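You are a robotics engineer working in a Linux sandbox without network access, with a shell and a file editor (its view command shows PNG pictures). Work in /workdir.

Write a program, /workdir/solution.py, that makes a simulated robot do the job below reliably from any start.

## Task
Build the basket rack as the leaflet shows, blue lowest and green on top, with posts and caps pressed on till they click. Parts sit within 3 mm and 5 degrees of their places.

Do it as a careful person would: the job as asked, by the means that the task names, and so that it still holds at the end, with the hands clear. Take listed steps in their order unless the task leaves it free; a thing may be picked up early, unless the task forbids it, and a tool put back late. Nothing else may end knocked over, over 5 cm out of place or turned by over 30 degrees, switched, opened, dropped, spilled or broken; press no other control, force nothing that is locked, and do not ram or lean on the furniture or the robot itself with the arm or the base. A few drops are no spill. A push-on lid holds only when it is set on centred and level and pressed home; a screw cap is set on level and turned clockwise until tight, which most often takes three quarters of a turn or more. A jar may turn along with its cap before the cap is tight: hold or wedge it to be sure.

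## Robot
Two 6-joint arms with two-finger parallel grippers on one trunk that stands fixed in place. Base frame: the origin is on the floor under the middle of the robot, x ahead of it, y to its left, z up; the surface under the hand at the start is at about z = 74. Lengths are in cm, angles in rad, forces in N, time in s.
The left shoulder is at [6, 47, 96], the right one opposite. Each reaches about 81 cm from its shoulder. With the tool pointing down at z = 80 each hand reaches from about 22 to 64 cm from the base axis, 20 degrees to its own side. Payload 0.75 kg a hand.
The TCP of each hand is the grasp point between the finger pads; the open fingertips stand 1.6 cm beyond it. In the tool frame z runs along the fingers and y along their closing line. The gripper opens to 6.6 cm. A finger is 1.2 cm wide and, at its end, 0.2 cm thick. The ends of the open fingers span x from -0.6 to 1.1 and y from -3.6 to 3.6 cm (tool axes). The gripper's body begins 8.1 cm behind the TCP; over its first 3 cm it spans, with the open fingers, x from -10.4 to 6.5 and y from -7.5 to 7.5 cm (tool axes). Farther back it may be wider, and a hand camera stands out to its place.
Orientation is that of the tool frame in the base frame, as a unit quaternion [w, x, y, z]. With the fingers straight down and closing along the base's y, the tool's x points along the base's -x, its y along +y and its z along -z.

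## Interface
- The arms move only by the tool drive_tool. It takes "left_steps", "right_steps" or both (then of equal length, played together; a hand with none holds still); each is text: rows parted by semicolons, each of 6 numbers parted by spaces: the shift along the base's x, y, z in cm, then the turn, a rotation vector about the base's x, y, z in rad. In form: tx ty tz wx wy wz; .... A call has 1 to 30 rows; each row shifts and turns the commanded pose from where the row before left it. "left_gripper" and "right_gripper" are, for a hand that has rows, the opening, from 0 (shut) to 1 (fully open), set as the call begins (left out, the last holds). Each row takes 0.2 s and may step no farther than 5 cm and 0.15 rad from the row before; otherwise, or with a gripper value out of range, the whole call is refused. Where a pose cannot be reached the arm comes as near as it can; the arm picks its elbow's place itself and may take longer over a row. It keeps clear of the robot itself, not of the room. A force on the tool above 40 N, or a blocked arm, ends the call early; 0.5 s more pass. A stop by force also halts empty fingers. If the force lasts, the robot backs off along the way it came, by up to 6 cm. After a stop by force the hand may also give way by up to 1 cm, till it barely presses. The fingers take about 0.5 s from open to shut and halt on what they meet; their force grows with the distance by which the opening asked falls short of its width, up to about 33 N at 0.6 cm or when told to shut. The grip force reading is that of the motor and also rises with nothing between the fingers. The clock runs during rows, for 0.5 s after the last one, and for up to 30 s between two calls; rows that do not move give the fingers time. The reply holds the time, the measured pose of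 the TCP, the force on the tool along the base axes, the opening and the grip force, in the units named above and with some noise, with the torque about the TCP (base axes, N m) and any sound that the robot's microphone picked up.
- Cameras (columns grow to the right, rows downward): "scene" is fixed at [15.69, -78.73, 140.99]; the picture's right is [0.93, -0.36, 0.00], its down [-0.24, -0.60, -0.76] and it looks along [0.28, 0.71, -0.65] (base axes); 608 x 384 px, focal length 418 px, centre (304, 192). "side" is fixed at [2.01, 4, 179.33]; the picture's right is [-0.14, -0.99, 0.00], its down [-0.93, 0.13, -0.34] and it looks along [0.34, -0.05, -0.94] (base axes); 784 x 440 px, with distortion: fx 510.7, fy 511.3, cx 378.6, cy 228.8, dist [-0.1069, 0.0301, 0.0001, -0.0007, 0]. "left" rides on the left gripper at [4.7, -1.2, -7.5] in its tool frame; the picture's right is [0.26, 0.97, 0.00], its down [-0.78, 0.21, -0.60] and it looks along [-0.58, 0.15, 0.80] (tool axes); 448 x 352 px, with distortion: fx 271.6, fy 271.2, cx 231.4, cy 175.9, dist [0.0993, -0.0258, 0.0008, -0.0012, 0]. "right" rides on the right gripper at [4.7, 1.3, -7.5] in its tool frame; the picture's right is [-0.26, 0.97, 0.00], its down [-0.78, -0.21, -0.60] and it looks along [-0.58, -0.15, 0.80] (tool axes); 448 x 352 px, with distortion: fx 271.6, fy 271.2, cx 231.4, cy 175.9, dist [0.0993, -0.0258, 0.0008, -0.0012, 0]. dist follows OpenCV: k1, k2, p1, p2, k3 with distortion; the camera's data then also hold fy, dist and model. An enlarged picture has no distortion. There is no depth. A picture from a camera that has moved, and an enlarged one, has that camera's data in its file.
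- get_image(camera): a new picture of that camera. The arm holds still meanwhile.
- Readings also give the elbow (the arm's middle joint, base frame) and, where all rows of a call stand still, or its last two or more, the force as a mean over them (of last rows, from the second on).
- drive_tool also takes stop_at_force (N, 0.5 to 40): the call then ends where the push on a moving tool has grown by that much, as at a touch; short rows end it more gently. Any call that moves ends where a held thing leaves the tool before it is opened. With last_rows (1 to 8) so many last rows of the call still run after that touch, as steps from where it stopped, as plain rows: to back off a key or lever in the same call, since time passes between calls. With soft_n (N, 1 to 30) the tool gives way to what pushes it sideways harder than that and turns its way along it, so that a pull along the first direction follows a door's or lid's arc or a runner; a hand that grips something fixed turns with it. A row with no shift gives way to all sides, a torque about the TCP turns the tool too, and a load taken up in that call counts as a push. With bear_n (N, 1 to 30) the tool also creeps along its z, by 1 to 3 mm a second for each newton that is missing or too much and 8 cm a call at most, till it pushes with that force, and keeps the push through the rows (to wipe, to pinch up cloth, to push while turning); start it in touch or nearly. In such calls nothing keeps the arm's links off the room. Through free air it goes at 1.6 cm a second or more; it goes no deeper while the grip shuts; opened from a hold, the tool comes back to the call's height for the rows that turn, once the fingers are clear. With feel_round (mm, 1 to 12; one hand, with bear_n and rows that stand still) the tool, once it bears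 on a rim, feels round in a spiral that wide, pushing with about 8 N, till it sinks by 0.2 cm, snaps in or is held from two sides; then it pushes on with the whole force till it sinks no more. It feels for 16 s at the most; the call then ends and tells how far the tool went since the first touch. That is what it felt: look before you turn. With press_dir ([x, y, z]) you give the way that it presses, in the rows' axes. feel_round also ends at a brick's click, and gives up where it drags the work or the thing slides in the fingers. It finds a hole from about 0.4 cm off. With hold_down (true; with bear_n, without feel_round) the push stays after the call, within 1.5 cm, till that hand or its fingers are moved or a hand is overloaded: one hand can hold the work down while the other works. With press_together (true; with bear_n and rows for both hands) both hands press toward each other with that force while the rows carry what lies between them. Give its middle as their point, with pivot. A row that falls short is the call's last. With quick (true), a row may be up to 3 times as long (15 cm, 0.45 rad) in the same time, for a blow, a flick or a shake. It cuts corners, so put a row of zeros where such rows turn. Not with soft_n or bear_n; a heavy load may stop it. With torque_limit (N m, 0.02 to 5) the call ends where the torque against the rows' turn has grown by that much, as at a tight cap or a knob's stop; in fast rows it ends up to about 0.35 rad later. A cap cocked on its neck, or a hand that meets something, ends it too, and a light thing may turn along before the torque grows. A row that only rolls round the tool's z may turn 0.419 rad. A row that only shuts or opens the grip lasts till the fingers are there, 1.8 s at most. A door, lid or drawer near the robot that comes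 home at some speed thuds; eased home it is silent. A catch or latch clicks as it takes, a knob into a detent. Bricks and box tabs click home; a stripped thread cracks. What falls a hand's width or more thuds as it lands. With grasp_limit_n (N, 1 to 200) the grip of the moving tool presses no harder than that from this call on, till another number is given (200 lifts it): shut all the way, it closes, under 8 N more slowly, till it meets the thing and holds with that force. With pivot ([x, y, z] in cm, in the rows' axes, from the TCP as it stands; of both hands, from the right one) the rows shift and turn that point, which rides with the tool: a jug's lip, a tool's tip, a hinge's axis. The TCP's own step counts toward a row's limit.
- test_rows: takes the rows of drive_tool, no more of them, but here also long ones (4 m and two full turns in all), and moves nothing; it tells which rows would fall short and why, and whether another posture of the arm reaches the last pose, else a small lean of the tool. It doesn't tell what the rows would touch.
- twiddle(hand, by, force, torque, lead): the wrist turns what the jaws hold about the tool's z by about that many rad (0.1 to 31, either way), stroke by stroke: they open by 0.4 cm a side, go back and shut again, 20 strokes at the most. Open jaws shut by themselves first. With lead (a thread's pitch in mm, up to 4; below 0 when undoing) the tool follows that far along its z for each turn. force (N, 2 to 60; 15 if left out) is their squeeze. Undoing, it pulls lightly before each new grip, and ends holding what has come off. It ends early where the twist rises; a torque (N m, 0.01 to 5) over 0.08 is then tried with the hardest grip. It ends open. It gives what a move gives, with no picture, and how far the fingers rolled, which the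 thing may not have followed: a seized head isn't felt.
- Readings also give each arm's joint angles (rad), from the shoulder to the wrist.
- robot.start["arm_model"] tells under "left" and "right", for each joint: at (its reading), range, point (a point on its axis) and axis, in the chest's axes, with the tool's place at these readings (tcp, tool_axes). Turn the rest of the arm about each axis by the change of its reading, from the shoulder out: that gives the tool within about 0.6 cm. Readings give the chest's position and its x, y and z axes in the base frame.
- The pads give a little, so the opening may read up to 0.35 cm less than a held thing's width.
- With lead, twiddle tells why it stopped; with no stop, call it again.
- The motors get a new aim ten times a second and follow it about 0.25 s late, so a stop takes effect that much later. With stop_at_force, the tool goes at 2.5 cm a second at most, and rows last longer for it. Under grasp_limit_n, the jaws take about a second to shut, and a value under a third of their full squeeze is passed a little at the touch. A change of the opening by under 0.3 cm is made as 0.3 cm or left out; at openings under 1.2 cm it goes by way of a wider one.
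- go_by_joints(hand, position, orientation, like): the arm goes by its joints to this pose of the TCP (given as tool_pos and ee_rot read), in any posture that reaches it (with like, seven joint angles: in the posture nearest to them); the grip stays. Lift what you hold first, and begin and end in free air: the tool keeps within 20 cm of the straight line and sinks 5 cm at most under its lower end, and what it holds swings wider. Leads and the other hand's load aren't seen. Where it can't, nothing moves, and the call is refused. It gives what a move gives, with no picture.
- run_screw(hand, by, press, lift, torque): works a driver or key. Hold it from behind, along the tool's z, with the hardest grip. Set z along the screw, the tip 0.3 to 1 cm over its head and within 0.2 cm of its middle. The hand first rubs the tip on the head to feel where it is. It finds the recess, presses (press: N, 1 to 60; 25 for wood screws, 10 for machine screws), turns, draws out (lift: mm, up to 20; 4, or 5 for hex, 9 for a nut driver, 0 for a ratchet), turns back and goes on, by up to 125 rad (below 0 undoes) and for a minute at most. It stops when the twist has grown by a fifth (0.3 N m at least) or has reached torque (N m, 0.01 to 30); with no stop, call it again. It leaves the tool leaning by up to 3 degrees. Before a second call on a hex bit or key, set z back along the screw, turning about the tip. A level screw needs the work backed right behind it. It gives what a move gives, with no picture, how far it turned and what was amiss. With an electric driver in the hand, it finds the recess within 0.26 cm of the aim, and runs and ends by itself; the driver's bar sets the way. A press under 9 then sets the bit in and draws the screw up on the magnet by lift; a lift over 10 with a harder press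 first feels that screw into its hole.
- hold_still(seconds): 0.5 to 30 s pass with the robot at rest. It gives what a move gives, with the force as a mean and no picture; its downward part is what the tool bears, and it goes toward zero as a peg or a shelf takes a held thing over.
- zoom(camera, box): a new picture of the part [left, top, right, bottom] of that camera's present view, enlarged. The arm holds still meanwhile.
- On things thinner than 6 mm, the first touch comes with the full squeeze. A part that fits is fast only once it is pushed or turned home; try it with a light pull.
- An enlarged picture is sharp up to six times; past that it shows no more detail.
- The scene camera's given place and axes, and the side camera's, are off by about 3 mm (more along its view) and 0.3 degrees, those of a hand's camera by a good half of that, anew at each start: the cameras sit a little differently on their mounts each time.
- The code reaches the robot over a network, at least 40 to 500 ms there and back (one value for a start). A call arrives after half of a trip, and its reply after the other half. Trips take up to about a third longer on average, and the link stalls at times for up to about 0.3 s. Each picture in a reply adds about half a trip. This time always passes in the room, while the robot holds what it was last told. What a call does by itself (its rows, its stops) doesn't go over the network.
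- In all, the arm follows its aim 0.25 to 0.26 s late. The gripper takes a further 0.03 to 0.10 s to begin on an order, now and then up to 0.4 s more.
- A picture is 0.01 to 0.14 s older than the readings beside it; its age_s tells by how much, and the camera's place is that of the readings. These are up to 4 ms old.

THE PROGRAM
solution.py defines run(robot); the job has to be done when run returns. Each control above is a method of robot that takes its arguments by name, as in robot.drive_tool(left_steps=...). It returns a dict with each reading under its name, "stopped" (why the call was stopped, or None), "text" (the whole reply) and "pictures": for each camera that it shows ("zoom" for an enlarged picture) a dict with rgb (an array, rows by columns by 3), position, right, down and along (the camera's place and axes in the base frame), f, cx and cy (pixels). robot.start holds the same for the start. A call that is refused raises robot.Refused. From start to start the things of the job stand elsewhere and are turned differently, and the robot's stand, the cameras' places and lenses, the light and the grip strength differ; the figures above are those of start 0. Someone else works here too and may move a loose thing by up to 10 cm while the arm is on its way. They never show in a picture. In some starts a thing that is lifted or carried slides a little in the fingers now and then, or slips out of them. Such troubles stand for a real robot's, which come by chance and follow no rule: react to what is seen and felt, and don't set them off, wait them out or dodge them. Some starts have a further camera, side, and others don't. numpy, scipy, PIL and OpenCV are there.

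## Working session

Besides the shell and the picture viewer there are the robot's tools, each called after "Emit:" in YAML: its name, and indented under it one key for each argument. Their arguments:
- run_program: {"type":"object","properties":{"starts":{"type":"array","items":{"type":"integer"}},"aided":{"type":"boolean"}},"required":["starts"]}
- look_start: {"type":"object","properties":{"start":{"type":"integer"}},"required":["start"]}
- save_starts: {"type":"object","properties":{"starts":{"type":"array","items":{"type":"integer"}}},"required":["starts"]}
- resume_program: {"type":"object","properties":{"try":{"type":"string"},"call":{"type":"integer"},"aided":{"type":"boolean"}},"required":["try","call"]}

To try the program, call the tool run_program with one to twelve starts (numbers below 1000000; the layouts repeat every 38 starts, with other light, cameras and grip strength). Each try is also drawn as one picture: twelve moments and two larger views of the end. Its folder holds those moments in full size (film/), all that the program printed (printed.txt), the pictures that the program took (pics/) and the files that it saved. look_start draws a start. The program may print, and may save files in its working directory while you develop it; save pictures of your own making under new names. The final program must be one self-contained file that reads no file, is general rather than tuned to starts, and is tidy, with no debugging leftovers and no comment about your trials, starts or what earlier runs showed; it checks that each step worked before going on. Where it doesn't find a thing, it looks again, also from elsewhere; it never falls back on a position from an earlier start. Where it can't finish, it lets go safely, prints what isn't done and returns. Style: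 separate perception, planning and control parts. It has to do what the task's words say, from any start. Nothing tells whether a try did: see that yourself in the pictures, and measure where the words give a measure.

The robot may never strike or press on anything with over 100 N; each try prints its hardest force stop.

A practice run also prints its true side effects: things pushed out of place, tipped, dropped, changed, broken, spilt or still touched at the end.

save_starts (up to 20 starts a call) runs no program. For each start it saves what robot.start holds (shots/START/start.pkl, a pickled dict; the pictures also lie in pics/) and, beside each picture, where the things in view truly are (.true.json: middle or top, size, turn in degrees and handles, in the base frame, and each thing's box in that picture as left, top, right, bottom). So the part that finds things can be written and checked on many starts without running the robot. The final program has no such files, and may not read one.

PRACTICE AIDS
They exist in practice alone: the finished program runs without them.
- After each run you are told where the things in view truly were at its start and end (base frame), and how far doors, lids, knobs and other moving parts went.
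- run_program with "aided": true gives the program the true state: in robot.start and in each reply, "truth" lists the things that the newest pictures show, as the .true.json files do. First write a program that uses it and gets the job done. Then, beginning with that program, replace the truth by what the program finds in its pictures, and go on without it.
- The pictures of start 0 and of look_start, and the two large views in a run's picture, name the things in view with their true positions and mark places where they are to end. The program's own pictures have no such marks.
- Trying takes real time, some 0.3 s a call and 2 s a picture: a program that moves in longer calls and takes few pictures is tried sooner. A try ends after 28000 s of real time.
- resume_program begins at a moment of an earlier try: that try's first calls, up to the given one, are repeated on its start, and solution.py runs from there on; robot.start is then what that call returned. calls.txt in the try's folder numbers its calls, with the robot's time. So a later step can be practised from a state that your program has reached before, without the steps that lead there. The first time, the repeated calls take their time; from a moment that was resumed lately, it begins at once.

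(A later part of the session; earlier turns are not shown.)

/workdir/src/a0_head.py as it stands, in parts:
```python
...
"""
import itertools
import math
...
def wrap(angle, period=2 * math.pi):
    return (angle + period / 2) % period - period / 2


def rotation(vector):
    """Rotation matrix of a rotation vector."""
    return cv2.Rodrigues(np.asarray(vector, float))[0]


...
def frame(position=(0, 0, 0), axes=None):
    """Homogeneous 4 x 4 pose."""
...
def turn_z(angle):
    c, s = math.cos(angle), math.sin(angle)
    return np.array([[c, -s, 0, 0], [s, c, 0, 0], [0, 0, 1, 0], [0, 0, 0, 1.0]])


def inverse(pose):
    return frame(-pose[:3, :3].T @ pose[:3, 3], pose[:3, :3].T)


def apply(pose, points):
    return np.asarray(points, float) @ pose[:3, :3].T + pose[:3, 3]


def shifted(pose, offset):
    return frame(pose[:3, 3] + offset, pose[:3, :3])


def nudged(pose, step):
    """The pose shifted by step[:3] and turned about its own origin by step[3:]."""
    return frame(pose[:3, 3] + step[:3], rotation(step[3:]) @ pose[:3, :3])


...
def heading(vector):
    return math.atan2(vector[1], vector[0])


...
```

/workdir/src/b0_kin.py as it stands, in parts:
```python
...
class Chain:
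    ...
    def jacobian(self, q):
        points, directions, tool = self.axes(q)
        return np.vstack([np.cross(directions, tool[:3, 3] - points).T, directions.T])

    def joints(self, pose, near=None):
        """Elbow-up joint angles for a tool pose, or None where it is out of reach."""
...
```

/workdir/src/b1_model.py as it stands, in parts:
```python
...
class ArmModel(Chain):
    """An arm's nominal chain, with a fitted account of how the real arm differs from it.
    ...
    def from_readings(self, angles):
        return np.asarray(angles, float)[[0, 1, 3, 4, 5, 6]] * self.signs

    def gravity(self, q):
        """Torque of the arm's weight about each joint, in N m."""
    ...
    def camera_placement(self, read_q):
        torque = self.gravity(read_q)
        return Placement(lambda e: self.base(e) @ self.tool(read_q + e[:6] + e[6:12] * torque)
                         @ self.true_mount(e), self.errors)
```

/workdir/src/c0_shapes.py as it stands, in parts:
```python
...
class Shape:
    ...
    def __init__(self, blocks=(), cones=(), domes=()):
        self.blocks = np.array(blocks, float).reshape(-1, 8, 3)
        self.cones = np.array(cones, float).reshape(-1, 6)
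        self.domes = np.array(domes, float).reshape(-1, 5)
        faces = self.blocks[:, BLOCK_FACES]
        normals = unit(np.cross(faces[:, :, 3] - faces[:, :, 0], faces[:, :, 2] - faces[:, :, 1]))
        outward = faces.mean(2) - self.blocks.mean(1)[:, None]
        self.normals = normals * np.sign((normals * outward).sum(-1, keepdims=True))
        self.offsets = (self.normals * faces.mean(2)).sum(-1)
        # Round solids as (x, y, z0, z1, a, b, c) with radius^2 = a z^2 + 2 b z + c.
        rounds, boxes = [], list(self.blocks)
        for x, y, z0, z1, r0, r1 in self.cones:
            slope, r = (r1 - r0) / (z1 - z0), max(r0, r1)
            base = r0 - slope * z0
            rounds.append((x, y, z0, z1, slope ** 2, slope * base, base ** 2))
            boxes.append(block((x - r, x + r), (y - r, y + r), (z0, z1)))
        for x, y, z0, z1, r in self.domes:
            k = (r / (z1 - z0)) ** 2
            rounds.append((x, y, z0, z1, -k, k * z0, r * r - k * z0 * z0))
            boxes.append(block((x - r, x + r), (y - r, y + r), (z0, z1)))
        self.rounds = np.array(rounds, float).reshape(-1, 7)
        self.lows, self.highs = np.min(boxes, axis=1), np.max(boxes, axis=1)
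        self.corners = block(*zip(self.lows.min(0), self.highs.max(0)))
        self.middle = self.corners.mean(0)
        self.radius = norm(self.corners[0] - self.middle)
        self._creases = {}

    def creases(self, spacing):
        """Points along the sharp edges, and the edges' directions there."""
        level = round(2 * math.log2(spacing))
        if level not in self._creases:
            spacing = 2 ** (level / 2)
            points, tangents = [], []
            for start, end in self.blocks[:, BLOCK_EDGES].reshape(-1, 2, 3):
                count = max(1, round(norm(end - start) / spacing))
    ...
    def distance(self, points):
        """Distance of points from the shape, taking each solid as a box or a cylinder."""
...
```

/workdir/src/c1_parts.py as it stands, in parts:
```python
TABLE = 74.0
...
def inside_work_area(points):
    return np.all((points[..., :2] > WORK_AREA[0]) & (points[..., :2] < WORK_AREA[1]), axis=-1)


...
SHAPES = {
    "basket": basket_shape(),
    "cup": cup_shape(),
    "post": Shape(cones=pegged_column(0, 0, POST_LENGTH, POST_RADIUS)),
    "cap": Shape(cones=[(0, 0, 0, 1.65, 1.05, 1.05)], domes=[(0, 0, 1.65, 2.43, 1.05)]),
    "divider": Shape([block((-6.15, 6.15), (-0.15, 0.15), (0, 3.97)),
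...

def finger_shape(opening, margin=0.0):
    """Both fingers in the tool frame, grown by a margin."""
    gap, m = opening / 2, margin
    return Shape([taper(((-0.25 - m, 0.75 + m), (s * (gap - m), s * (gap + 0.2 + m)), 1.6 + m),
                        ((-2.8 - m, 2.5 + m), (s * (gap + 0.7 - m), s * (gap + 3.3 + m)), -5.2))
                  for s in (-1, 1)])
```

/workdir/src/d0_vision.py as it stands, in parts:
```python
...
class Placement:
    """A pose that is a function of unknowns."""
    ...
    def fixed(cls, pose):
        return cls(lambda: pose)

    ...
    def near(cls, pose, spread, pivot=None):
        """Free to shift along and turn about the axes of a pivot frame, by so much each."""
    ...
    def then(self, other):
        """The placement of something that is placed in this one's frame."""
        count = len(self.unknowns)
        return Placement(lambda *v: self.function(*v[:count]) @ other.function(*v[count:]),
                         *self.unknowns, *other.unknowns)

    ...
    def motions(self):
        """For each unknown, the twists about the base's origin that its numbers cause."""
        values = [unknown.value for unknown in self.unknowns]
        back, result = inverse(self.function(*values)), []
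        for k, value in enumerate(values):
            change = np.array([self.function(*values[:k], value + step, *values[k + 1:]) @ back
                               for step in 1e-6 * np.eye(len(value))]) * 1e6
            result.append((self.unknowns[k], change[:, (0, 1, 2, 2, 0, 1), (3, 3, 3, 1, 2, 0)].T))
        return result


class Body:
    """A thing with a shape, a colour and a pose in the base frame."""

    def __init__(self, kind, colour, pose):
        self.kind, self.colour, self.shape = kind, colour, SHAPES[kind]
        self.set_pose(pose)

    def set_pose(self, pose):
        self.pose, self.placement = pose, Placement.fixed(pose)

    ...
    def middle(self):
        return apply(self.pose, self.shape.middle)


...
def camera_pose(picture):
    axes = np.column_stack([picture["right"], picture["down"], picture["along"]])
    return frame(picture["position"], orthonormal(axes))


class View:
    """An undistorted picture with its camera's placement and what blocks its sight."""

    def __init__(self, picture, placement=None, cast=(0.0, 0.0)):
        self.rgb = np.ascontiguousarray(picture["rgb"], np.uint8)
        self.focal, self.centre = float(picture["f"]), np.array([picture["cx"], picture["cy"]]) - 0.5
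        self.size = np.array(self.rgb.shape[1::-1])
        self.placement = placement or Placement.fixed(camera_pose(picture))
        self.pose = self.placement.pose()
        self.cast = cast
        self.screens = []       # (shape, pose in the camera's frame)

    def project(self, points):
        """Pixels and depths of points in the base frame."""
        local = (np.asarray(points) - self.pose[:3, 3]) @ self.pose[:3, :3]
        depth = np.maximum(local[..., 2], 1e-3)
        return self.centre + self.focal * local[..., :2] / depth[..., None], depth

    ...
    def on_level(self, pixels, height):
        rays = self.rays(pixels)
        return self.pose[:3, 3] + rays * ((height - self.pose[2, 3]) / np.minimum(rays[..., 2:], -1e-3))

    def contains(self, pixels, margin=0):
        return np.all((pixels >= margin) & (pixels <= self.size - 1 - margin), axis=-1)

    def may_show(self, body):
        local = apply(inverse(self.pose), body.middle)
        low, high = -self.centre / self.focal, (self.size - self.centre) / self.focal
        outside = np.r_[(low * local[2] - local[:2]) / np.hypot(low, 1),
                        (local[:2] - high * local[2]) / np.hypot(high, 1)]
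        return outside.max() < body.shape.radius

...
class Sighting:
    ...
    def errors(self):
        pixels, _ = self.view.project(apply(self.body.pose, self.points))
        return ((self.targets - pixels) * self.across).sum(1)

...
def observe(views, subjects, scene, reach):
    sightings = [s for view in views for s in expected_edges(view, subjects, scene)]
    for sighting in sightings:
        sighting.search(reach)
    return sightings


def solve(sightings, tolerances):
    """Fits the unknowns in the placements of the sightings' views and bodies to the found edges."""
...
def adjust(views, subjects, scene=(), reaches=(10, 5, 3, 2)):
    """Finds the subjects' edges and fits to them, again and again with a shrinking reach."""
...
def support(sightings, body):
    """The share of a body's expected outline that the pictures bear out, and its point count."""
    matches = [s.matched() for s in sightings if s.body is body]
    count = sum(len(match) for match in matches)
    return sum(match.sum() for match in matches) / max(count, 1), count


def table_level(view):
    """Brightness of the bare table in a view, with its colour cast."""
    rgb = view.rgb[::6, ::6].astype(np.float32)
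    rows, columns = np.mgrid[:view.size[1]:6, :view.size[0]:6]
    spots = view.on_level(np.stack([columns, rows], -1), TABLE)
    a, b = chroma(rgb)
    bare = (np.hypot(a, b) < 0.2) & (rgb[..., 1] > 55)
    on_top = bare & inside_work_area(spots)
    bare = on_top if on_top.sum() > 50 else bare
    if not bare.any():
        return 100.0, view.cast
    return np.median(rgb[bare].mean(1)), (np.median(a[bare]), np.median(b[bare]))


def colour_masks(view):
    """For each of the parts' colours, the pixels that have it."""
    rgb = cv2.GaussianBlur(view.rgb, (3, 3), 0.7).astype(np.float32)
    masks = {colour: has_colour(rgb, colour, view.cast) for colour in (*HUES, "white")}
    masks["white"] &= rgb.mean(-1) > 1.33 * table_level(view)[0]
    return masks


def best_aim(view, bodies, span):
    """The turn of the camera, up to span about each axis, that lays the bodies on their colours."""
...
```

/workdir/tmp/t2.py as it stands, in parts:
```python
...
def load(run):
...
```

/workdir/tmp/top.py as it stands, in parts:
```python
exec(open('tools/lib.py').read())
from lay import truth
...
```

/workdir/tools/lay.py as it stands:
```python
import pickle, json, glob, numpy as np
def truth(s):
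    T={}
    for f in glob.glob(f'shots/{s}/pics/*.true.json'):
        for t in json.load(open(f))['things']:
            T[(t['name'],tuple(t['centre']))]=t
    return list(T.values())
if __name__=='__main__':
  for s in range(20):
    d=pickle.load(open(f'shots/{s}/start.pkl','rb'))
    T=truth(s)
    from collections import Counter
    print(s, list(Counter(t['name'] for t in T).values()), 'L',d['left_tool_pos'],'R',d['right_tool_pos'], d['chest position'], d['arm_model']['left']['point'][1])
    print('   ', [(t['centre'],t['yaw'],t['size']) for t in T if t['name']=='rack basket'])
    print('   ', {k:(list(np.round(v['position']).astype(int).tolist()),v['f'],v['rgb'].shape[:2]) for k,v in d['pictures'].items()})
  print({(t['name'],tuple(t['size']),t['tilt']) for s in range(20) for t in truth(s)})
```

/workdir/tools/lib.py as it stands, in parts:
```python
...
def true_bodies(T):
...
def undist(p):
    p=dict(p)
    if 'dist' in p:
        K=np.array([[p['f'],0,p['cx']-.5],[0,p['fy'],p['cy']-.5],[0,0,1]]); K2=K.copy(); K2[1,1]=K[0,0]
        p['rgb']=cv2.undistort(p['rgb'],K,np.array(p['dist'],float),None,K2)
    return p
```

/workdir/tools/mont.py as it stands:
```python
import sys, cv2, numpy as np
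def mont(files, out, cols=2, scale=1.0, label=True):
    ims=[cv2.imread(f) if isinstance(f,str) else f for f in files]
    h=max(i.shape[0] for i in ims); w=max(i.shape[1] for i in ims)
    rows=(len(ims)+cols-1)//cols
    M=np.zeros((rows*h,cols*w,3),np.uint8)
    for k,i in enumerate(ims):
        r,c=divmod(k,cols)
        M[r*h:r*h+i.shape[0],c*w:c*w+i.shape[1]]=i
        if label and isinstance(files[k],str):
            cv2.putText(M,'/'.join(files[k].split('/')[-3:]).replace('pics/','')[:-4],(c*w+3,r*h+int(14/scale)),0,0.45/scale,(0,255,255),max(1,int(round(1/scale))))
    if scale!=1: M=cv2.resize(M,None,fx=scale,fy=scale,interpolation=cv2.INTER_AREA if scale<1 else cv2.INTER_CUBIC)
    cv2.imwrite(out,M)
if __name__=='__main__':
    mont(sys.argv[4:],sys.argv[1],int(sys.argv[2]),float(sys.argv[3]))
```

View /workdir/tmp/a.png

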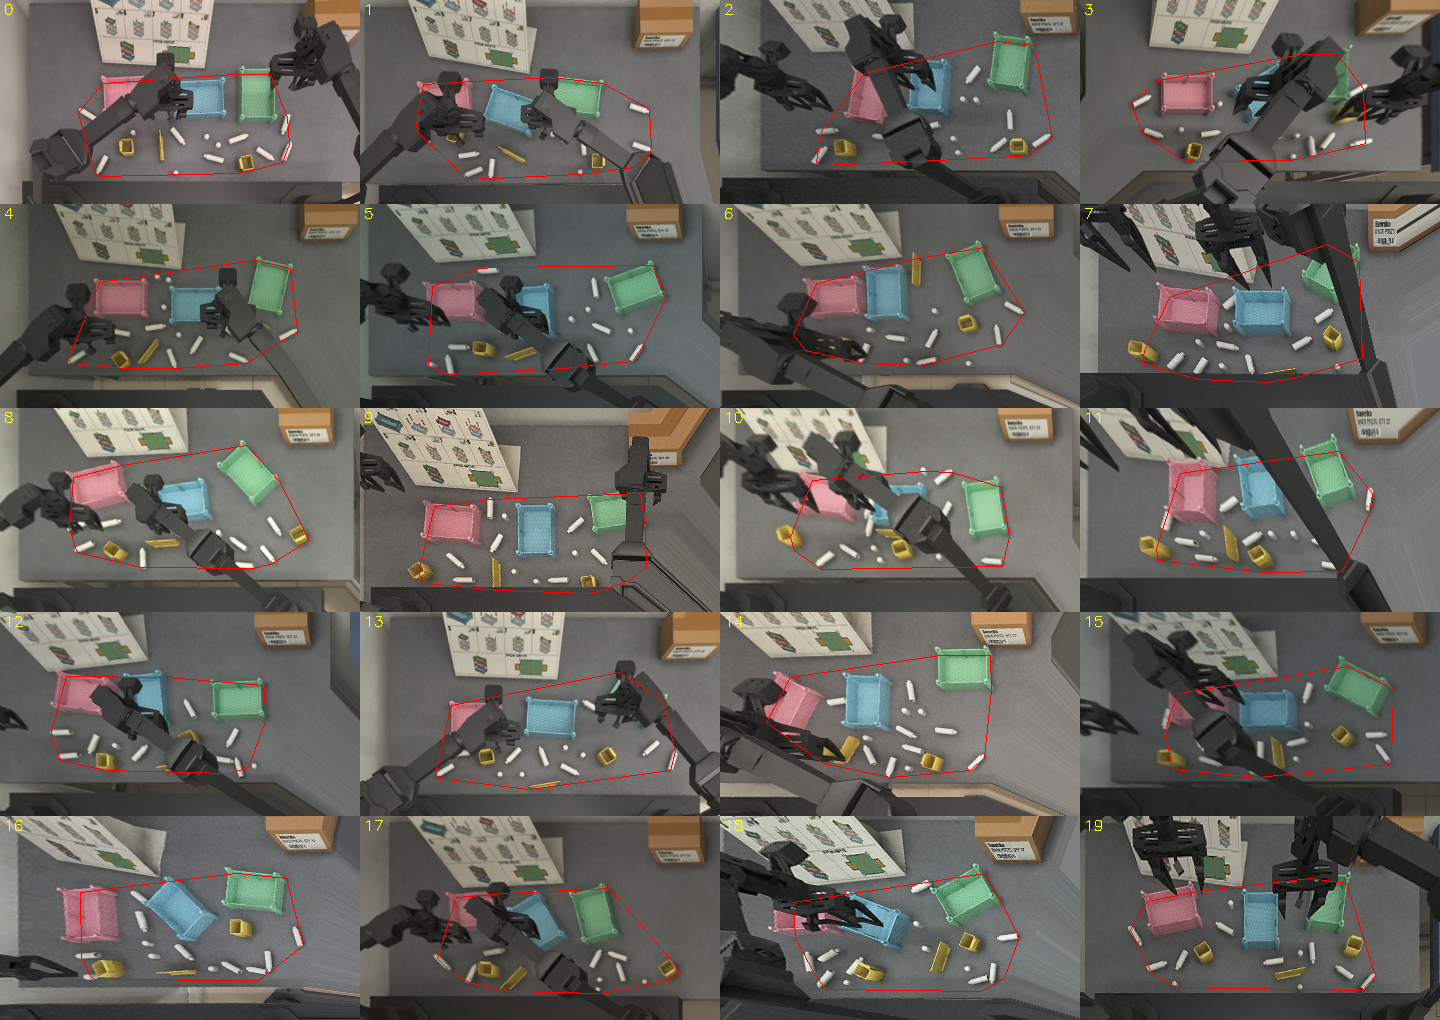

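```bash
cd /workdir; python - <<'E'
p='src/c0_shapes.py'; s=open(p).read()
s=s.replace('''        self._creases = {}
''','''        self._creases = {}
        ring = np.array([turn_z(angle)[:3, 0] for angle in np.arange(12) * math.pi / 6])
        vertices = [self.blocks.reshape(-1, 3)]
        for x, y, z0, z1, r0, r1 in self.cones:
            vertices += [(x, y, z0) + r0 * ring, (x, y, z1) + r1 * ring]
        for x, y, z0, z1, r in self.domes:
            vertices += [(x, y, z0 + 0.7 * (z1 - z0)) + 0.71 * r * ring, [(x, y, z1)]]
        self.vertices = np.vstack(vertices)
''')
open(p,'w').write(s)
p='src/c1_parts.py'; s=open(p).read()
s=s.replace('''def finger_shape(''','''KIT = {("basket", "blue"): 1, ("basket", "pink"): 1, ("basket", "green"): 1, ("cup", "yellow"): 2,
       ("divider", "yellow"): 1, ("post", "white"): 8, ("cap", "white"): 4}


def resting(kind, turn):
    """Pose of a part so turned that it rests on z = 0 with its middle over the origin."""
    shape, pose = SHAPES[kind], frame(axes=rotation(turn))
    return shifted(pose, -np.r_[apply(pose, shape.middle)[:2], apply(pose, shape.vertices)[:, 2].min()])


QUARTER = math.pi / 2
# The ways a part can rest, the usual one first, each with the yaw after which it looks the same.
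RESTS = {kind: [(resting(kind, turn), period * math.pi) for turn, period in ways] for kind, ways in {
    "basket": [((0, 0, 0), 1)],
    "post": [((0, QUARTER, 0), 2), ((0, 0, 0), 0)],
    "cap": [((0, 0, 0), 0), ((0, QUARTER, 0), 2), ((0, math.pi, 0), 0)],
    "divider": [((0, 0, 0), 1), ((QUARTER + 0.17, 0, 0), 2)],
    "cup": [((0, 0, 0), 2), ((QUARTER, 0, 0), 2), ((0.22 - QUARTER, 0, 0), 2), ((0, QUARTER, 0), 2),
            ((0, -QUARTER, 0), 2), ((0, math.pi, 0), 2)],
}.items()}


def finger_shape(''')
open(p,'w').write(s)
E
cat > src/d1_detect.py <<'E'


# =============================================================================
# Perception: finding parts
# =============================================================================

def lying_freely(body, spread=1.5):
    """A placement that lets a resting body slide and turn on its support."""
    return Placement.near(body.pose, (spread, spread, 0, 0, 0, 0.2 * spread), frame(body.middle))


def look_alikes(body):
    """Bodies in the same spot that a rough look could take for this one, itself first."""
    upright = body.pose[2, 2] > 0.7
    count = 4 if body.kind == "cup" else 1 if upright or body.kind == "basket" else 2
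    pivot = frame(body.middle)
    return [Body(body.kind, body.colour, pivot @ turn_z(2 * math.pi * k / count) @ inverse(pivot) @ body.pose)
            for k in range(count)]


def agreement(sightings):
    """Between -1 and 1: how closely the pictures bear out all the expected edges."""
    total = weight = 0.0
    for s in sightings:
        weights = np.where(s.outline, 1.0, 0.4)
        total += weights @ (2 * s.found * np.exp(-0.5 * (s.errors() / 1.3) ** 2) - 1)
        weight += weights.sum()
    return total / (weight + 5)


def best_fitting(candidates, views, scene, reaches=(6, 3, 2)):
    """Fits each resting candidate to the views; gives the best one with its sightings."""
    fits = []
    for body in candidates:
        body.placement = lying_freely(body)
        sightings = adjust(views, [body], scene, reaches)
        fits.append((agreement(sightings) if sightings else -1, body, sightings))
    return max(fits, key=lambda fit: fit[0])[1:]


class Finder:
    """Searches a view for patches of the parts' colours that no known body accounts for."""

    def __init__(self, view, scene):
        self.view, self.scene = view, []
        self.masks = {colour: mask.astype(np.uint8) for colour, mask in colour_masks(view).items()}
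        # What a pixel without the colour says against a part being there.
        self.against = np.where(view.rgb.max(-1) < 0.55 * table_level(view)[0], 0.2, 1).astype(np.float32)
        for body in scene:
            self.explain(body)

    def outline(self, shape, pose):
        pixels, _ = self.view.project(apply(pose, shape.vertices))
        return cv2.convexHull(np.clip(pixels, -1e4, 1e4).astype(np.float32))[:, 0]

    def explain(self, body):
        self.scene.append(body)
        if self.view.may_show(body):
            polygon = np.round(self.outline(body.shape, body.pose)).astype(np.int32)
            cv2.fillConvexPoly(self.masks[body.colour], polygon, 0)
            cv2.polylines(self.masks[body.colour], [polygon], True, 0, 4)
            cv2.fillConvexPoly(self.against, polygon, 0.4)

    def patches(self, colour, level):
        """The pixels of each patch that is about as large as some of the parts, largest first."""
        count, labels, stats, centres = cv2.connectedComponentsWithStats(self.masks[colour])
        least, most = {"white": (1.5, 70), "yellow": (5, 150)}.get(colour, (60, 600))
        for k in 1 + np.argsort(-stats[1:, cv2.CC_STAT_AREA])[:30]:
            spot = self.view.on_level(centres[k], level + 1)
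            area = stats[k, cv2.CC_STAT_AREA] * (self.view.project(spot)[1] / self.view.focal) ** 2
            if inside_work_area(spot) and least < area < most and stats[k, cv2.CC_STAT_AREA] > 40:
                yield np.argwhere(labels == k)[:, ::-1]

    def match(self, patch, colour, kind, rest, period, level):
        """The pose in which a resting part's outline best covers a patch, and two scores for it."""
        view, shape = self.view, SHAPES[kind]
        height = level + apply(rest, shape.middle)[2]
        spot = view.on_level(patch.mean(0), height)
        radius = 1.35 * shape.radius * view.focal / view.project(spot)[1]
        scale = min(1.0, 22 / radius)
        low = patch.min(0) - 1.3 * radius
        size = np.ceil((np.ptp(patch, axis=0) + 2.6 * radius) * scale).astype(int) + 3
        votes = cv2.warpAffine(np.where(self.masks[colour] > 0, np.float32(1), -self.against),
                               np.column_stack([scale * np.eye(2), -scale * low]),
                               tuple(size.tolist()), borderValue=-0.1)
        half, best = math.ceil(radius * scale), (-np.inf, 0, None)
        for yaw in np.linspace(0, period, max(1, round(period / 0.2)), False):
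            turned = turn_z(yaw) @ rest
            polygon = self.outline(shape, shifted(turned, (*spot[:2], level))) - patch.mean(0)
            stencil = np.zeros((2 * half + 1, 2 * half + 1), np.float32)
            cv2.fillConvexPoly(stencil, np.round(16 * (0.96 * scale * polygon + half)).astype(np.int32),
                               1, shift=4)
            _, score, _, corner = cv2.minMaxLoc(cv2.matchTemplate(votes, stencil, cv2.TM_CCORR))
            if score / scale ** 2 > best[0]:
                place = view.on_level(low + np.add(corner, half) / scale, height)
                best = score / scale ** 2, score / stencil.sum(), shifted(turned, (*place[:2], level))
        return best

    def identify(self, patch, colour, kinds, level, any_rest):
        """The part that a patch shows, or None."""
        matches = [(*self.match(patch, colour, kind, rest, period, level), kind)
                   for kind in kinds for rest, period in RESTS[kind][:None if any_rest else 1]]
        top = max(match[0] for match in matches)
        candidates = [body for score, share, pose, kind in matches if share > 0.3 and score > 0.7 * top
                      for body in look_alikes(Body(kind, colour, pose))]
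        if candidates:
            reaches = (14, 7, 3, 2) if kinds == ["basket"] else (6, 3, 2)
            body, sightings = best_fitting(candidates, [self.view], self.scene, reaches)
            share, count = support(sightings, body)
            in_view = self.view.contains(self.outline(body.shape, body.pose)).mean()
            if share > 0.62 and count >= 8 and in_view > (0.5 if body.kind == "basket" else 0.9):
                return body
        return None

    def find(self, wanted, level=TABLE, any_rest=False):
        """New bodies of the wanted kinds and colours that rest on the level."""
        found = []
        for colour in dict.fromkeys(colour for _, colour in wanted):
            kinds = [kind for kind, other in wanted if other == colour]
            tried, searching = set(), True
            while searching:
                searching = False
                for patch in list(self.patches(colour, level)):
                    key = len(patch), *patch[0]
                    if key in tried or self.masks[colour][patch[:, 1], patch[:, 0]].mean() < 0.9:
                        continue
                    tried.add(key)
                    body = self.identify(patch, colour, kinds, level, any_rest)
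                    if body and not any(overlap(body, other) for other in self.scene):
                        self.explain(body)
                        found.append(body)
                        searching = True
        return found


def overlap(body, other):
    """Whether two bodies would lie well inside each other."""
    if norm(body.middle - other.middle) > body.shape.radius + other.shape.radius:
        return False
    for one, two in ((body, other), (other, body)):
        core = one.shape.middle + np.vstack([share * (one.shape.vertices - one.shape.middle)
                                             for share in (0.2, 0.6)])
        if (two.shape.distance(apply(inverse(two.pose) @ one.pose, core)) < -0.1).mean() > 0.03:
            return True
    return body.kind == other.kind and norm(body.middle - other.middle) < 1.5
E
cat > tmp/t11.py <<'E'
exec(open('tools/lib.py').read())
from lay import truth
def cmp(B,T):
    out=[];bad=[]
    for b in B:
        c=[t for t in T if t.kind==b.kind and t.colour==b.colour]
        t=min(c,key=lambda t:norm(t.middle-b.middle)) if c else None
        d=norm(t.middle-b.middle) if t else 99
        if d>1.8:
            if b.kind!='cap': bad.append((b.kind,b.middle[:2].round()))
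            continue
        ax=2 if b.kind=='post' else 0
        a=0 if b.kind=='cap' else wrap(heading(b.pose[:3,ax])-heading(t.pose[:3,ax]),np.pi if b.kind in('basket','divider') else 2*np.pi)
        if abs(a)>0.15: bad.append((b.kind,'yaw',round(a,2)))
        out.append(d)
    return f"{len(B)} found, {len(out)} true, caps {sum(b.kind=='cap' for b in B)}, max {max(out,default=0):.2f} bad {bad}"
if __name__=='__main__':
 for s in range(20):
    d=pickle.load(open(f'shots/{s}/start.pkl','rb')); T=true_bodies(truth(s))
    for cam in('scene','side'):
        t0=time.time(); v=View(undist(d['pictures'][cam])); v.cast=table_level(v)[1]
        B=Finder(v,[]).find(KIT); print(s,cam,cmp(B,T),'%.1fs'%(time.time()-t0))
E
python tmp/t11.py
```

```text
0 scene 14 found, 12 true, caps 1, max 1.31 bad [('post', array([ 81., -10.])), ('post', 'yaw', -3.09)] 0.6s
0 side 16 found, 14 true, caps 3, max 0.92 bad [] 0.5s
1 scene 13 found, 12 true, caps 1, max 0.63 bad [('post', 'yaw', -3.06)] 0.5s
1 side 9 found, 8 true, caps 1, max 0.58 bad [] 0.4s
2 scene 13 found, 10 true, caps 3, max 0.99 bad [] 0.4s
2 side 12 found, 10 true, caps 2, max 0.66 bad [] 0.4s
3 scene 10 found, 9 true, caps 0, max 1.59 bad [('post', array([59., 38.])), ('post', 'yaw', -3.1)] 0.4s
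3 side 8 found, 8 true, caps 0, max 1.28 bad [('post', 'yaw', -3.11), ('post', 'yaw', -3.06)] 0.4s
4 scene 12 found, 10 true, caps 1, max 1.78 bad [('basket', array([56., 22.])), ('post', 'yaw', -3.13)] 0.4s
4 side 13 found, 12 true, caps 2, max 0.48 bad [] 0.5s
5 scene 10 found, 9 true, caps 0, max 1.53 bad [('cup', array([34., 24.]))] 0.4s
5 side 13 found, 11 true, caps 3, max 0.93 bad [] 0.4s
6 scene 12 found, 11 true, caps 0, max 0.70 bad [('post', array([23.,  8.]))] 0.5s
6 side 12 found, 10 true, caps 2, max 0.35 bad [] 0.4s
7 scene 11 found, 11 true, caps 0, max 1.48 bad [('post', 'yaw', -3.09), ('post', 'yaw', -1.67)] 0.5s
7 side 14 found, 13 true, caps 1, max 0.93 bad [('cup', 'yaw', -2.66)] 0.6s
8 scene 12 found, 11 true, caps 1, max 0.93 bad [] 0.4s
8 side 12 found, 12 true, caps 0, max 1.35 bad [] 0.4s
9 scene 14 found, 12 true, caps 1, max 1.15 bad [('post', array([ 72., -53.])), ('post', array([ 75., -53.]))] 0.4s
9 side 10 found, 10 true, caps 0, max 0.51 bad [] 0.5s
10 scene 7 found, 7 true, caps 0, max 0.85 bad [('post', 'yaw', 3.09)] 0.4s
10 side 8 found, 7 true, caps 0, max 1.06 bad [('post', array([48., 13.]))] 0.4s
11 scene 11 found, 11 true, caps 0, max 0.61 bad [('post', 'yaw', 3.1)] 0.5s
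11 side 13 found, 11 true, caps 2, max 0.69 bad [] 0.5s
12 scene 13 found, 12 true, caps 1, max 0.94 bad [('post', 'yaw', 1.55), ('post', 'yaw', -1.57)] 0.5s
12 side 12 found, 11 true, caps 1, max 0.93 bad [('post', 'yaw', 1.56), ('post', 'yaw', -1.58)] 0.4s
13 scene 11 found, 11 true, caps 0, max 1.55 bad [('post', 'yaw', -3.06)] 0.5s
13 side 17 found, 11 true, caps 7, max 0.53 bad [('post', array([ 79., -66.]))] 0.6s
14 scene 12 found, 12 true, caps 0, max 0.70 bad [('post', 'yaw', 3.13)] 0.4s
14 side 12 found, 12 true, caps 0, max 0.63 bad [('post', 'yaw', -3.13)] 0.5s
15 scene 11 found, 11 true, caps 0, max 1.40 bad [('post', 'yaw', -3.07)] 0.5s
15 side 10 found, 9 true, caps 0, max 1.09 bad [('post', array([38., -1.])), ('post', 'yaw', 3.12)] 0.4s
16 scene 15 found, 14 true, caps 2, max 1.19 bad [('post', 'yaw', -1.56), ('post', 'yaw', -1.56), ('post', 'yaw', -3.1)] 0.5s
16 side 8 found, 7 true, caps 1, max 1.25 bad [('post', 'yaw', -3.08)] 0.4s
17 scene 12 found, 11 true, caps 1, max 1.38 bad [] 0.4s
17 side 11 found, 10 true, caps 1, max 0.80 bad [('post', 'yaw', 3.05)] 0.4s
18 scene 11 found, 10 true, caps 0, max 1.64 bad [('post', array([ 77., -53.])), ('post', 'yaw', 1.55), ('post', 'yaw', 3.06), ('post', 'yaw', -1.59)] 0.5s
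18 side 13 found, 12 true, caps 0, max 0.94 bad [('post', 'yaw', 3.13), ('post', 'yaw', -3.11), ('post', array([ 27., -36.])), ('post', 'yaw', -3.08), ('post', 'yaw', -3.07)] 0.6s
19 scene 18 found, 14 true, caps 1, max 0.76 bad [('post', array([73., 30.])), ('post', array([73., 47.])), ('post', array([72., 36.]))] 0.6s
19 side 12 found, 11 true, caps 1, max 0.29 bad [] 0.6s
```

```bash
cd /workdir; cat > src/d2_survey.py <<'E'


class Survey:
    """Fits the parts on the table and the errors of arms and cameras to a growing set of views."""

    def __init__(self):
        self.views, self.postponed, self.sightings = [], [], []
        self.placements = {}

    @property
    def bodies(self):
        return list(self.placements)

    def register(self, view):
        """The edges of the known bodies in a view whose pose is still rough, or None."""
        placement, pose = view.placement, view.placement.pose()
        shift, turn = placement.uncertainty()
        view.pose = pose
        if turn > 0.012:
            pose = nudged(pose, np.r_[0, 0, 0, best_aim(view, self.bodies, min(0.15, 3 * turn))])
        view.placement = Placement.near(pose, [shift + 0.1] * 3 + [turn + 0.003] * 3)
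        for body in self.bodies:
            body.set_pose(body.pose)
        if turn > 0.004:
            adjust([view], self.bodies, reaches=(16, 9))
        for body in self.bodies:
            body.placement = lying_freely(body, 0.3)
        sightings = adjust([view], self.bodies, reaches=(7, 3))
        view.placement = placement
        good = [s for s in sightings if support([s], s.body)[0] > 0.5]
        return good if sum(s.outline.sum() for s in good) > 80 and len(good) > 1 or turn < 0.004 else None

    def add(self, view, trusted=False):
        sightings = self.register(view) if self.bodies else None
        if sightings is None and not trusted:
            self.postponed.append(view)
            self.fit((2,))
            return
        self.views.append(view)
        self.sightings += sightings or []
        self.fit((100, 10, 2))
        self.search(view)

    def search(self, view):
        found = Finder(view, self.bodies).find(KIT)
        self.placements.update({body: lying_freely(body) for body in found})
        self.sightings += observe([view], found, self.bodies, 2)

    def fit(self, tolerances):
        for body, placement in self.placements.items():
            body.placement, body.pose = placement, placement.pose()
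        solve(self.sightings, tolerances)
        for view in self.views:
            view.pose = view.placement.pose()

    def review(self):
        """Settles which way round each part lies, and drops what the views don't agree on."""
        postponed, self.postponed = self.postponed, []
        for view in postponed:
            self.add(view)
        views, ranking = [view.frozen() for view in self.views], {}
        for body in self.bodies:
            del self.placements[body]
            seen = sorted(observe(views, [body], self.bodies, 6), key=lambda s: -s.found[s.outline].sum())
            if not seen:
                continue
            body, _ = best_fitting(look_alikes(body), [s.view for s in seen[:4]], self.bodies)
            shares = [support([s], body)[0] for s in observe(views, [body], self.bodies, 2)
                      if s.outline.sum() >= 8]
            if len(shares) > 1 and np.mean(shares) > 0.45:
                self.placements[body], ranking[body] = lying_freely(body), np.mean(shares)
        for key, count in KIT.items():
            alike = sorted((b for b in ranking if (b.kind, b.colour) == key), key=ranking.get, reverse=True)
            for body in alike[count:]:
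                del self.placements[body]
        for reach in (4, 2):
            self.sightings = observe(self.views, self.bodies, (), reach)
            self.fit((reach, 0.5 * reach))

    def missing(self):
        return [key for key, count in KIT.items()
                if sum((body.kind, body.colour) == key for body in self.bodies) < count]
E
python - <<'E'
p='/workdir/src/d0_vision.py'; s=open(p).read()
s=s.replace('''        return result


class Body:''','''        return result

    def uncertainty(self):
        """Standard deviations of the position and of the orientation, each along its worst axis."""
        to_origin = np.eye(6)
        to_origin[:3, 3:] = np.cross(np.eye(3), self.pose()[:3, 3]).T
        covariance = sum((to_origin @ twists @ unknown.covariance @ twists.T @ to_origin.T
                          for unknown, twists in self.motions()), np.zeros((6, 6)))
        return tuple(math.sqrt(np.linalg.eigvalsh(covariance[k:k + 3, k:k + 3])[-1]) for k in (0, 3))


class Body:''')
s=s.replace('''    def project(self, points):''','''    def frozen(self):
        """The same view with its camera held where it has been fitted."""
        view = copy.copy(self)
        view.placement = Placement.fixed(self.pose)
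        return view

    def project(self, points):''')
s=s.replace('''    def __init__(self, picture, placement=None, cast=(0.0, 0.0)):''','''    def __init__(self, picture, placement=None, cast=None):''')
s=s.replace('''        self.cast = cast
''','''        self.cast = table_level(self)[1] if cast is None else cast
''')
s=s.replace("return 100.0, view.cast","return 100.0, (0.0, 0.0)")
open(p,'w').write(s)
p='/workdir/src/a0_head.py'; s=open(p).read()
s=s.replace("import itertools","import copy\nimport itertools")
open(p,'w').write(s)
E
cat > tmp/t12.py <<'E'
exec(open('tmp/t11.py').read().split("if __name__")[0])
for s in (0,1,4,13):
    L=pickle.load(open(f'runs/004_start{s}/log.pkl','rb')); st=pickle.load(open(f'shots/{s}/start.pkl','rb')); T=true_bodies(truth(s))
    M={h:ArmModel(h,st) for h in SIDES}; t0=time.time()
    S=Survey()
    p=[e for e in L if e['kind']=='pic' and e['cam']=='scene'][0]['pic']
    S.add(View(p,Placement.near(camera_pose(p),[.4]*3+[.005]*3)),True); print(s,cmp(S.bodies,T))
    for h in SIDES:
        E=[e for e in L if e['kind']=='pic' and e['cam']==h and e['tag']=='cal'][::5]
        for e in E:
            p=undist(e['pic']); m=M[h]; q=m.joints(camera_pose(p)@inverse(m.mount),m.from_readings(e['r'][h+'_joint angles']))
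            v=View(p,m.camera_placement(q).then(Placement.near(np.eye(4),[.04]*3+[.0013]*3))); v.screens=[(finger_shape(6.6,.2),inverse(m.mount))]
            u=v.placement.uncertainty(); S.add(v); print('  ',h,np.round(u,4),len(S.postponed),cmp(S.bodies,T)) if s==1 else 0
    print('  ',cmp(S.bodies,T),len(S.postponed),time.time()-t0); S.review(); print('  ',cmp(S.bodies,T),S.missing(),time.time()-t0)
    for h in SIDES: print(M[h].errors.value)
E
python tmp/t12.py
```

```text
0 12 found, 11 true, caps 0, max 1.41 bad [('post', array([ 81., -10.]))]
   19 found, 15 true, caps 4, max 0.25 bad [('post', array([81., -9.])), ('post', array([ 72., -10.]))] 0 6.2576072216033936
   17 found, 15 true, caps 4, max 0.19 bad [] [('post', 'white')] 9.282598733901978
[-0.003 -0.005  0.003  0.004  0.019 -0.012 -0.     0.     0.     0.002  0.002 -0.     0.468 -0.016 -0.157  0.001  0.    -0.     0.202  0.171  0.03  -0.005 -0.001 -0.001]
[ 0.003 -0.006 -0.005 -0.014  0.024  0.04   0.    -0.     0.     0.002  0.001  0.003  0.333 -0.008 -0.024 -0.     0.007  0.     0.033 -0.082  0.097 -0.003  0.001  0.   ]
1 14 found, 13 true, caps 1, max 0.59 bad []
   left [1.132 0.059] 0 14 found, 13 true, caps 1, max 0.54 bad []
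   left [0.478 0.007] 0 14 found, 13 true, caps 1, max 0.74 bad []
   left [0.896 0.061] 0 14 found, 13 true, caps 1, max 0.83 bad []
   left [0.352 0.004] 0 14 found, 13 true, caps 1, max 0.80 bad []
   left [1.356 0.045] 0 14 found, 13 true, caps 1, max 0.58 bad []
   left [1.208 0.05 ] 0 15 found, 13 true, caps 2, max 0.60 bad []
   left [0.79  0.051] 0 15 found, 13 true, caps 2, max 0.61 bad []
   left [0.278 0.003] 0 15 found, 13 true, caps 2, max 0.61 bad []
   left [1.128 0.051] 0 16 found, 13 true, caps 2, max 0.60 bad [('post', array([70.,  5.]))]
   right [1.046 0.06 ] 0 17 found, 13 true, caps 3, max 0.60 bad [('post', array([71.,  4.]))]
   right [1.089 0.05 ] 0 19 found, 14 true, caps 5, max 0.61 bad [('post', array([71.,  4.]))]
   right [0.915 0.052] 0 19 found, 14 true, caps 5, max 0.58 bad [('post', array([71.,  4.]))]
   right [0.255 0.004] 0 19 found, 14 true, caps 5, max 0.59 bad [('post', array([71.,  4.]))]
   right [0.248 0.003] 0 20 found, 15 true, caps 6, max 0.54 bad [('post', array([71.,  4.]))]
   right [1.166 0.06 ] 0 20 found, 15 true, caps 6, max 0.54 bad [('post', array([71.,  4.]))]
   right [0.249 0.003] 0 20 found, 15 true, caps 6, max 0.54 bad [('post', array([71.,  4.]))]
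   right [0.264 0.004] 0 20 found, 15 true, caps 6, max 0.55 bad [('post', array([71.,  4.]))]
   right [0.242 0.003] 0 20 found, 15 true, caps 6, max 0.54 bad [('post', array([71.,  4.]))]
   20 found, 15 true, caps 6, max 0.54 bad [('post', array([71.,  4.]))] 0 5.37473726272583
   17 found, 14 true, caps 4, max 0.51 bad [] [('post', 'white')] 8.361047983169556
[ 0.005  0.004  0.003 -0.01  -0.033  0.037 -0.    -0.     0.    -0.     0.001  0.    -0.215 -0.097 -0.076  0.    -0.007  0.    -0.04   0.182  0.081  0.001 -0.002 -0.   ]
[ 0.025 -0.009 -0.01  -0.076 -0.031  0.068 -0.     0.     0.     0.002  0.     0.003 -0.326  0.149 -0.129 -0.003  0.008  0.    -0.11   0.022  0.198  0.003 -0.003  0.   ]
4 14 found, 13 true, caps 1, max 1.60 bad [('post', 'yaw', -3.13)]
   20 found, 14 true, caps 6, max 0.62 bad [('post', 'yaw', 3.14), ('post', array([73., 13.]))] 0 5.803814649581909
   17 found, 14 true, caps 4, max 0.37 bad [] [('post', 'white')] 9.077984809875488
[-0.009 -0.003 -0.006  0.025  0.026 -0.034  0.    -0.    -0.     0.002  0.001  0.001  0.672  0.01  -0.083  0.     0.009 -0.     0.184 -0.161  0.021 -0.002  0.001  0.   ]
[-0.017 -0.005  0.001  0.048  0.013 -0.018 -0.     0.    -0.     0.002 -0.001 -0.001  0.504 -0.14   0.059  0.002  0.006 -0.     0.258  0.059  0.041 -0.002  0.001 -0.   ]
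13 13 found, 12 true, caps 0, max 1.74 bad [('basket', array([ 56., -40.]))]
   18 found, 15 true, caps 4, max 0.93 bad [('post', array([69., -3.]))] 0 5.415895938873291
   17 found, 15 true, caps 4, max 0.72 bad [] [('post', 'white')] 8.519047498703003
[-0.021  0.007 -0.001  0.05   0.033 -0.011  0.    -0.    -0.     0.001  0.002  0.001  0.311 -0.066 -0.046  0.006 -0.006 -0.    -0.078  0.102  0.043 -0.002 -0.001 -0.   ]
[-0.003 -0.005  0.001 -0.004  0.023  0.009  0.    -0.     0.     0.001  0.001 -0.002 -0.212  0.086  0.001 -0.001  0.004 -0.    -0.095  0.12  -0.062 -0.     0.    -0.   ]
```

```bash
cd /workdir; cat > tmp/t13.py <<'E'
exec(open('tools/lib.py').read())
st=pickle.load(open(f'shots/0/start.pkl','rb')); m=ArmModel('right',st)
for run in('006_start0','006_start38'):
    L=pickle.load(open(f'runs/{run}/log.pkl','rb')); G=[];tag=None
    for e in L:
        if e['kind']=='mark':
            tag=e['tag']
            if tag: G.append([])
        elif tag and e['kind']=='move':
            r=e['r']; q=m.from_readings(r['right_joint angles']); J=m.jacobian(q)
            F=np.array(r.get('right_mean force',r['right_force'])); tau=J.T@np.r_[F/100,r['right_wrist_torque']]
            G[-1].append(np.r_[e['qc']-q,tau,m.gravity(q),F])
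    for g in G:
        g=np.array(g); print(run,len(g),'grav',g[0,12:18])
        for j in range(6):
            x,y=g[:,j]*1000,g[:,6+j]; a=np.polyfit(y,x,1); print('   j%d  mrad/Nm %7.2f off %6.1f  r=%.2f  tau %.2f..%.2f lag %.1f..%.1f'%(j,a[0],a[1],np.corrcoef(x,y)[0,1],y.min(),y.max(),x.min(),x.max()))
E
python tmp/t13.py
```

```text
006_start0 50 grav [ 0.     7.12   3.117 -0.015  0.087  0.001]
   j0  mrad/Nm   -3.02 off    2.9  r=-0.23  tau -0.50..0.39 lag -2.5..8.5
   j1  mrad/Nm  -14.11 off    2.1  r=-0.84  tau -1.23..2.23 lag -29.9..21.1
   j2  mrad/Nm   -1.47 off  -15.2  r=-0.37  tau -2.11..2.48 lag -27.5..-5.5
   j3  mrad/Nm  -14.09 off  -11.2  r=-0.53  tau -0.21..0.21 lag -15.0..-6.0
   j4  mrad/Nm   -2.55 off    3.3  r=-0.36  tau -1.51..1.26 lag -5.0..13.0
   j5  mrad/Nm  -52.01 off    8.3  r=-0.44  tau -0.06..0.08 lag 0.5..16.5
006_start0 50 grav [ 0.     6.449  3.393 -0.314  0.028 -0.003]
   j0  mrad/Nm   -1.82 off   -7.1  r=-0.37  tau -1.33..1.06 lag -11.6..-3.6
   j1  mrad/Nm  -12.04 off   -6.0  r=-0.92  tau -1.61..2.31 lag -34.4..14.6
   j2  mrad/Nm   -4.01 off   13.3  r=-0.73  tau -1.63..1.69 lag 1.9..24.9
   j3  mrad/Nm   -0.47 off   56.7  r=-0.05  tau -0.44..0.36 lag 50.5..62.5
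   j4  mrad/Nm   -3.18 off   -5.6  r=-0.32  tau -0.97..0.89 lag -11.7..2.3
   j5  mrad/Nm  -56.64 off  -61.0  r=-0.57  tau -0.08..0.07 lag -68.7..-53.7
006_start0 17 grav [ 0.     6.773  2.676 -0.008  0.091  0.001]
   j0  mrad/Nm   -0.44 off    4.4  r=-0.09  tau -0.21..0.23 lag 3.9..4.9
   j1  mrad/Nm   -4.09 off   15.5  r=-0.99  tau -8.41..-0.75 lag 16.2..51.5
   j2  mrad/Nm   -1.41 off  -16.8  r=-0.20  tau -1.15..0.32 lag -21.8..-11.2
   j3  mrad/Nm   -8.86 off  -10.3  r=-0.53  tau -0.08..0.05 lag -12.0..-10.0
   j4  mrad/Nm   -6.86 off   -0.5  r=-0.99  tau -0.05..3.16 lag -22.0..-0.0
   j5  mrad/Nm    0.00 off   11.9  r=-0.02  tau -0.04..0.04 lag 11.9..11.9
006_start0 17 grav [ 0.     7.119  2.4   -0.309 -0.287  0.002]
   j0  mrad/Nm   -3.48 off    3.4  r=-0.76  tau -0.82..0.74 lag 2.3..7.3
   j1  mrad/Nm   -4.41 off   -4.0  r=-0.99  tau -8.38..-0.17 lag -3.0..37.0
   j2  mrad/Nm   -3.57 off    8.1  r=-0.62  tau -1.01..2.24 lag -3.3..15.4
   j3  mrad/Nm   -1.56 off    5.7  r=-0.39  tau -0.23..0.27 lag 4.4..6.9
   j4  mrad/Nm   -4.66 off  -34.6  r=-0.93  tau 0.07..5.35 lag -61.0..-34.2
   j5  mrad/Nm  -31.26 off  -11.6  r=-0.72  tau -0.06..0.17 lag -16.5..-7.8
006_start38 50 grav [ 0.     7.117  3.115 -0.014  0.086  0.001]
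   j0  mrad/Nm   -2.58 off    2.3  r=-0.30  tau -0.42..0.46 lag -1.5..6.5
   j1  mrad/Nm  -13.89 off    4.7  r=-0.90  tau -1.62..1.91 lag -24.9..23.1
   j2  mrad/Nm   -3.76 off  -19.4  r=-0.77  tau -1.81..2.11 lag -27.5..-11.5
   j3  mrad/Nm  -16.05 off   -9.5  r=-0.46  tau -0.16..0.16 lag -15.0..-4.0
   j4  mrad/Nm   -0.17 off    7.2  r=-0.02  tau -1.20..1.15 lag 0.0..17.0
   j5  mrad/Nm  -12.48 off    6.9  r=-0.09  tau -0.06..0.05 lag 0.5..12.5
006_start38 50 grav [ 0.     6.438  3.371 -0.313  0.02  -0.003]
   j0  mrad/Nm   -3.31 off   -8.4  r=-0.51  tau -1.33..0.77 lag -13.6..-2.6
   j1  mrad/Nm  -11.38 off   -5.3  r=-0.94  tau -1.58..2.33 lag -32.4..12.6
   j2  mrad/Nm   -4.35 off    8.4  r=-0.70  tau -2.02..1.57 lag -6.1..17.9
   j3  mrad/Nm    2.20 off   52.9  r=0.16  tau -0.46..0.33 lag 45.5..60.5
   j4  mrad/Nm   -1.18 off   -4.7  r=-0.15  tau -1.24..0.59 lag -10.7..2.3
   j5  mrad/Nm  -35.97 off  -56.7  r=-0.29  tau -0.07..0.07 lag -67.7..-45.7
006_start38 17 grav [ 0.     6.75   2.684 -0.008  0.097  0.001]
   j0  mrad/Nm   -2.81 off    2.6  r=-0.42  tau -0.21..0.35 lag 1.9..3.9
   j1  mrad/Nm   -3.47 off   18.6  r=-0.99  tau -9.81..-0.71 lag 20.5..54.5
   j2  mrad/Nm   -3.33 off  -24.8  r=-0.56  tau -1.12..0.94 lag -28.8..-17.6
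   j3  mrad/Nm    0.00 off   -9.0  r=-0.04  tau -0.03..0.10 lag -9.0..-9.0
   j4  mrad/Nm   -6.58 off   11.0  r=-0.94  tau -0.12..3.38 lag -14.0..12.2
   j5  mrad/Nm    1.22 off    4.3  r=0.04  tau -0.02..0.04 lag 3.9..4.9
006_start38 14 grav [ 0.     7.091  2.388 -0.307 -0.286  0.001]
   j0  mrad/Nm   -2.31 off    4.1  r=-0.29  tau -0.10..0.52 lag 2.3..5.3
   j1  mrad/Nm   -3.84 off   -0.5  r=-0.98  tau -6.09..-0.57 lag -0.4..22.8
   j2  mrad/Nm   -3.00 off    2.8  r=-0.86  tau -0.41..3.02 lag -5.8..5.4
   j3  mrad/Nm   -3.12 off    4.3  r=-0.62  tau -0.33..0.24 lag 2.9..6.1
   j4  mrad/Nm   -4.40 off  -26.2  r=-0.98  tau 0.37..4.80 lag -49.1..-27.5
   j5  mrad/Nm  -41.43 off   -5.3  r=-0.75  tau -0.04..0.13 lag -12.9..-2.8
```

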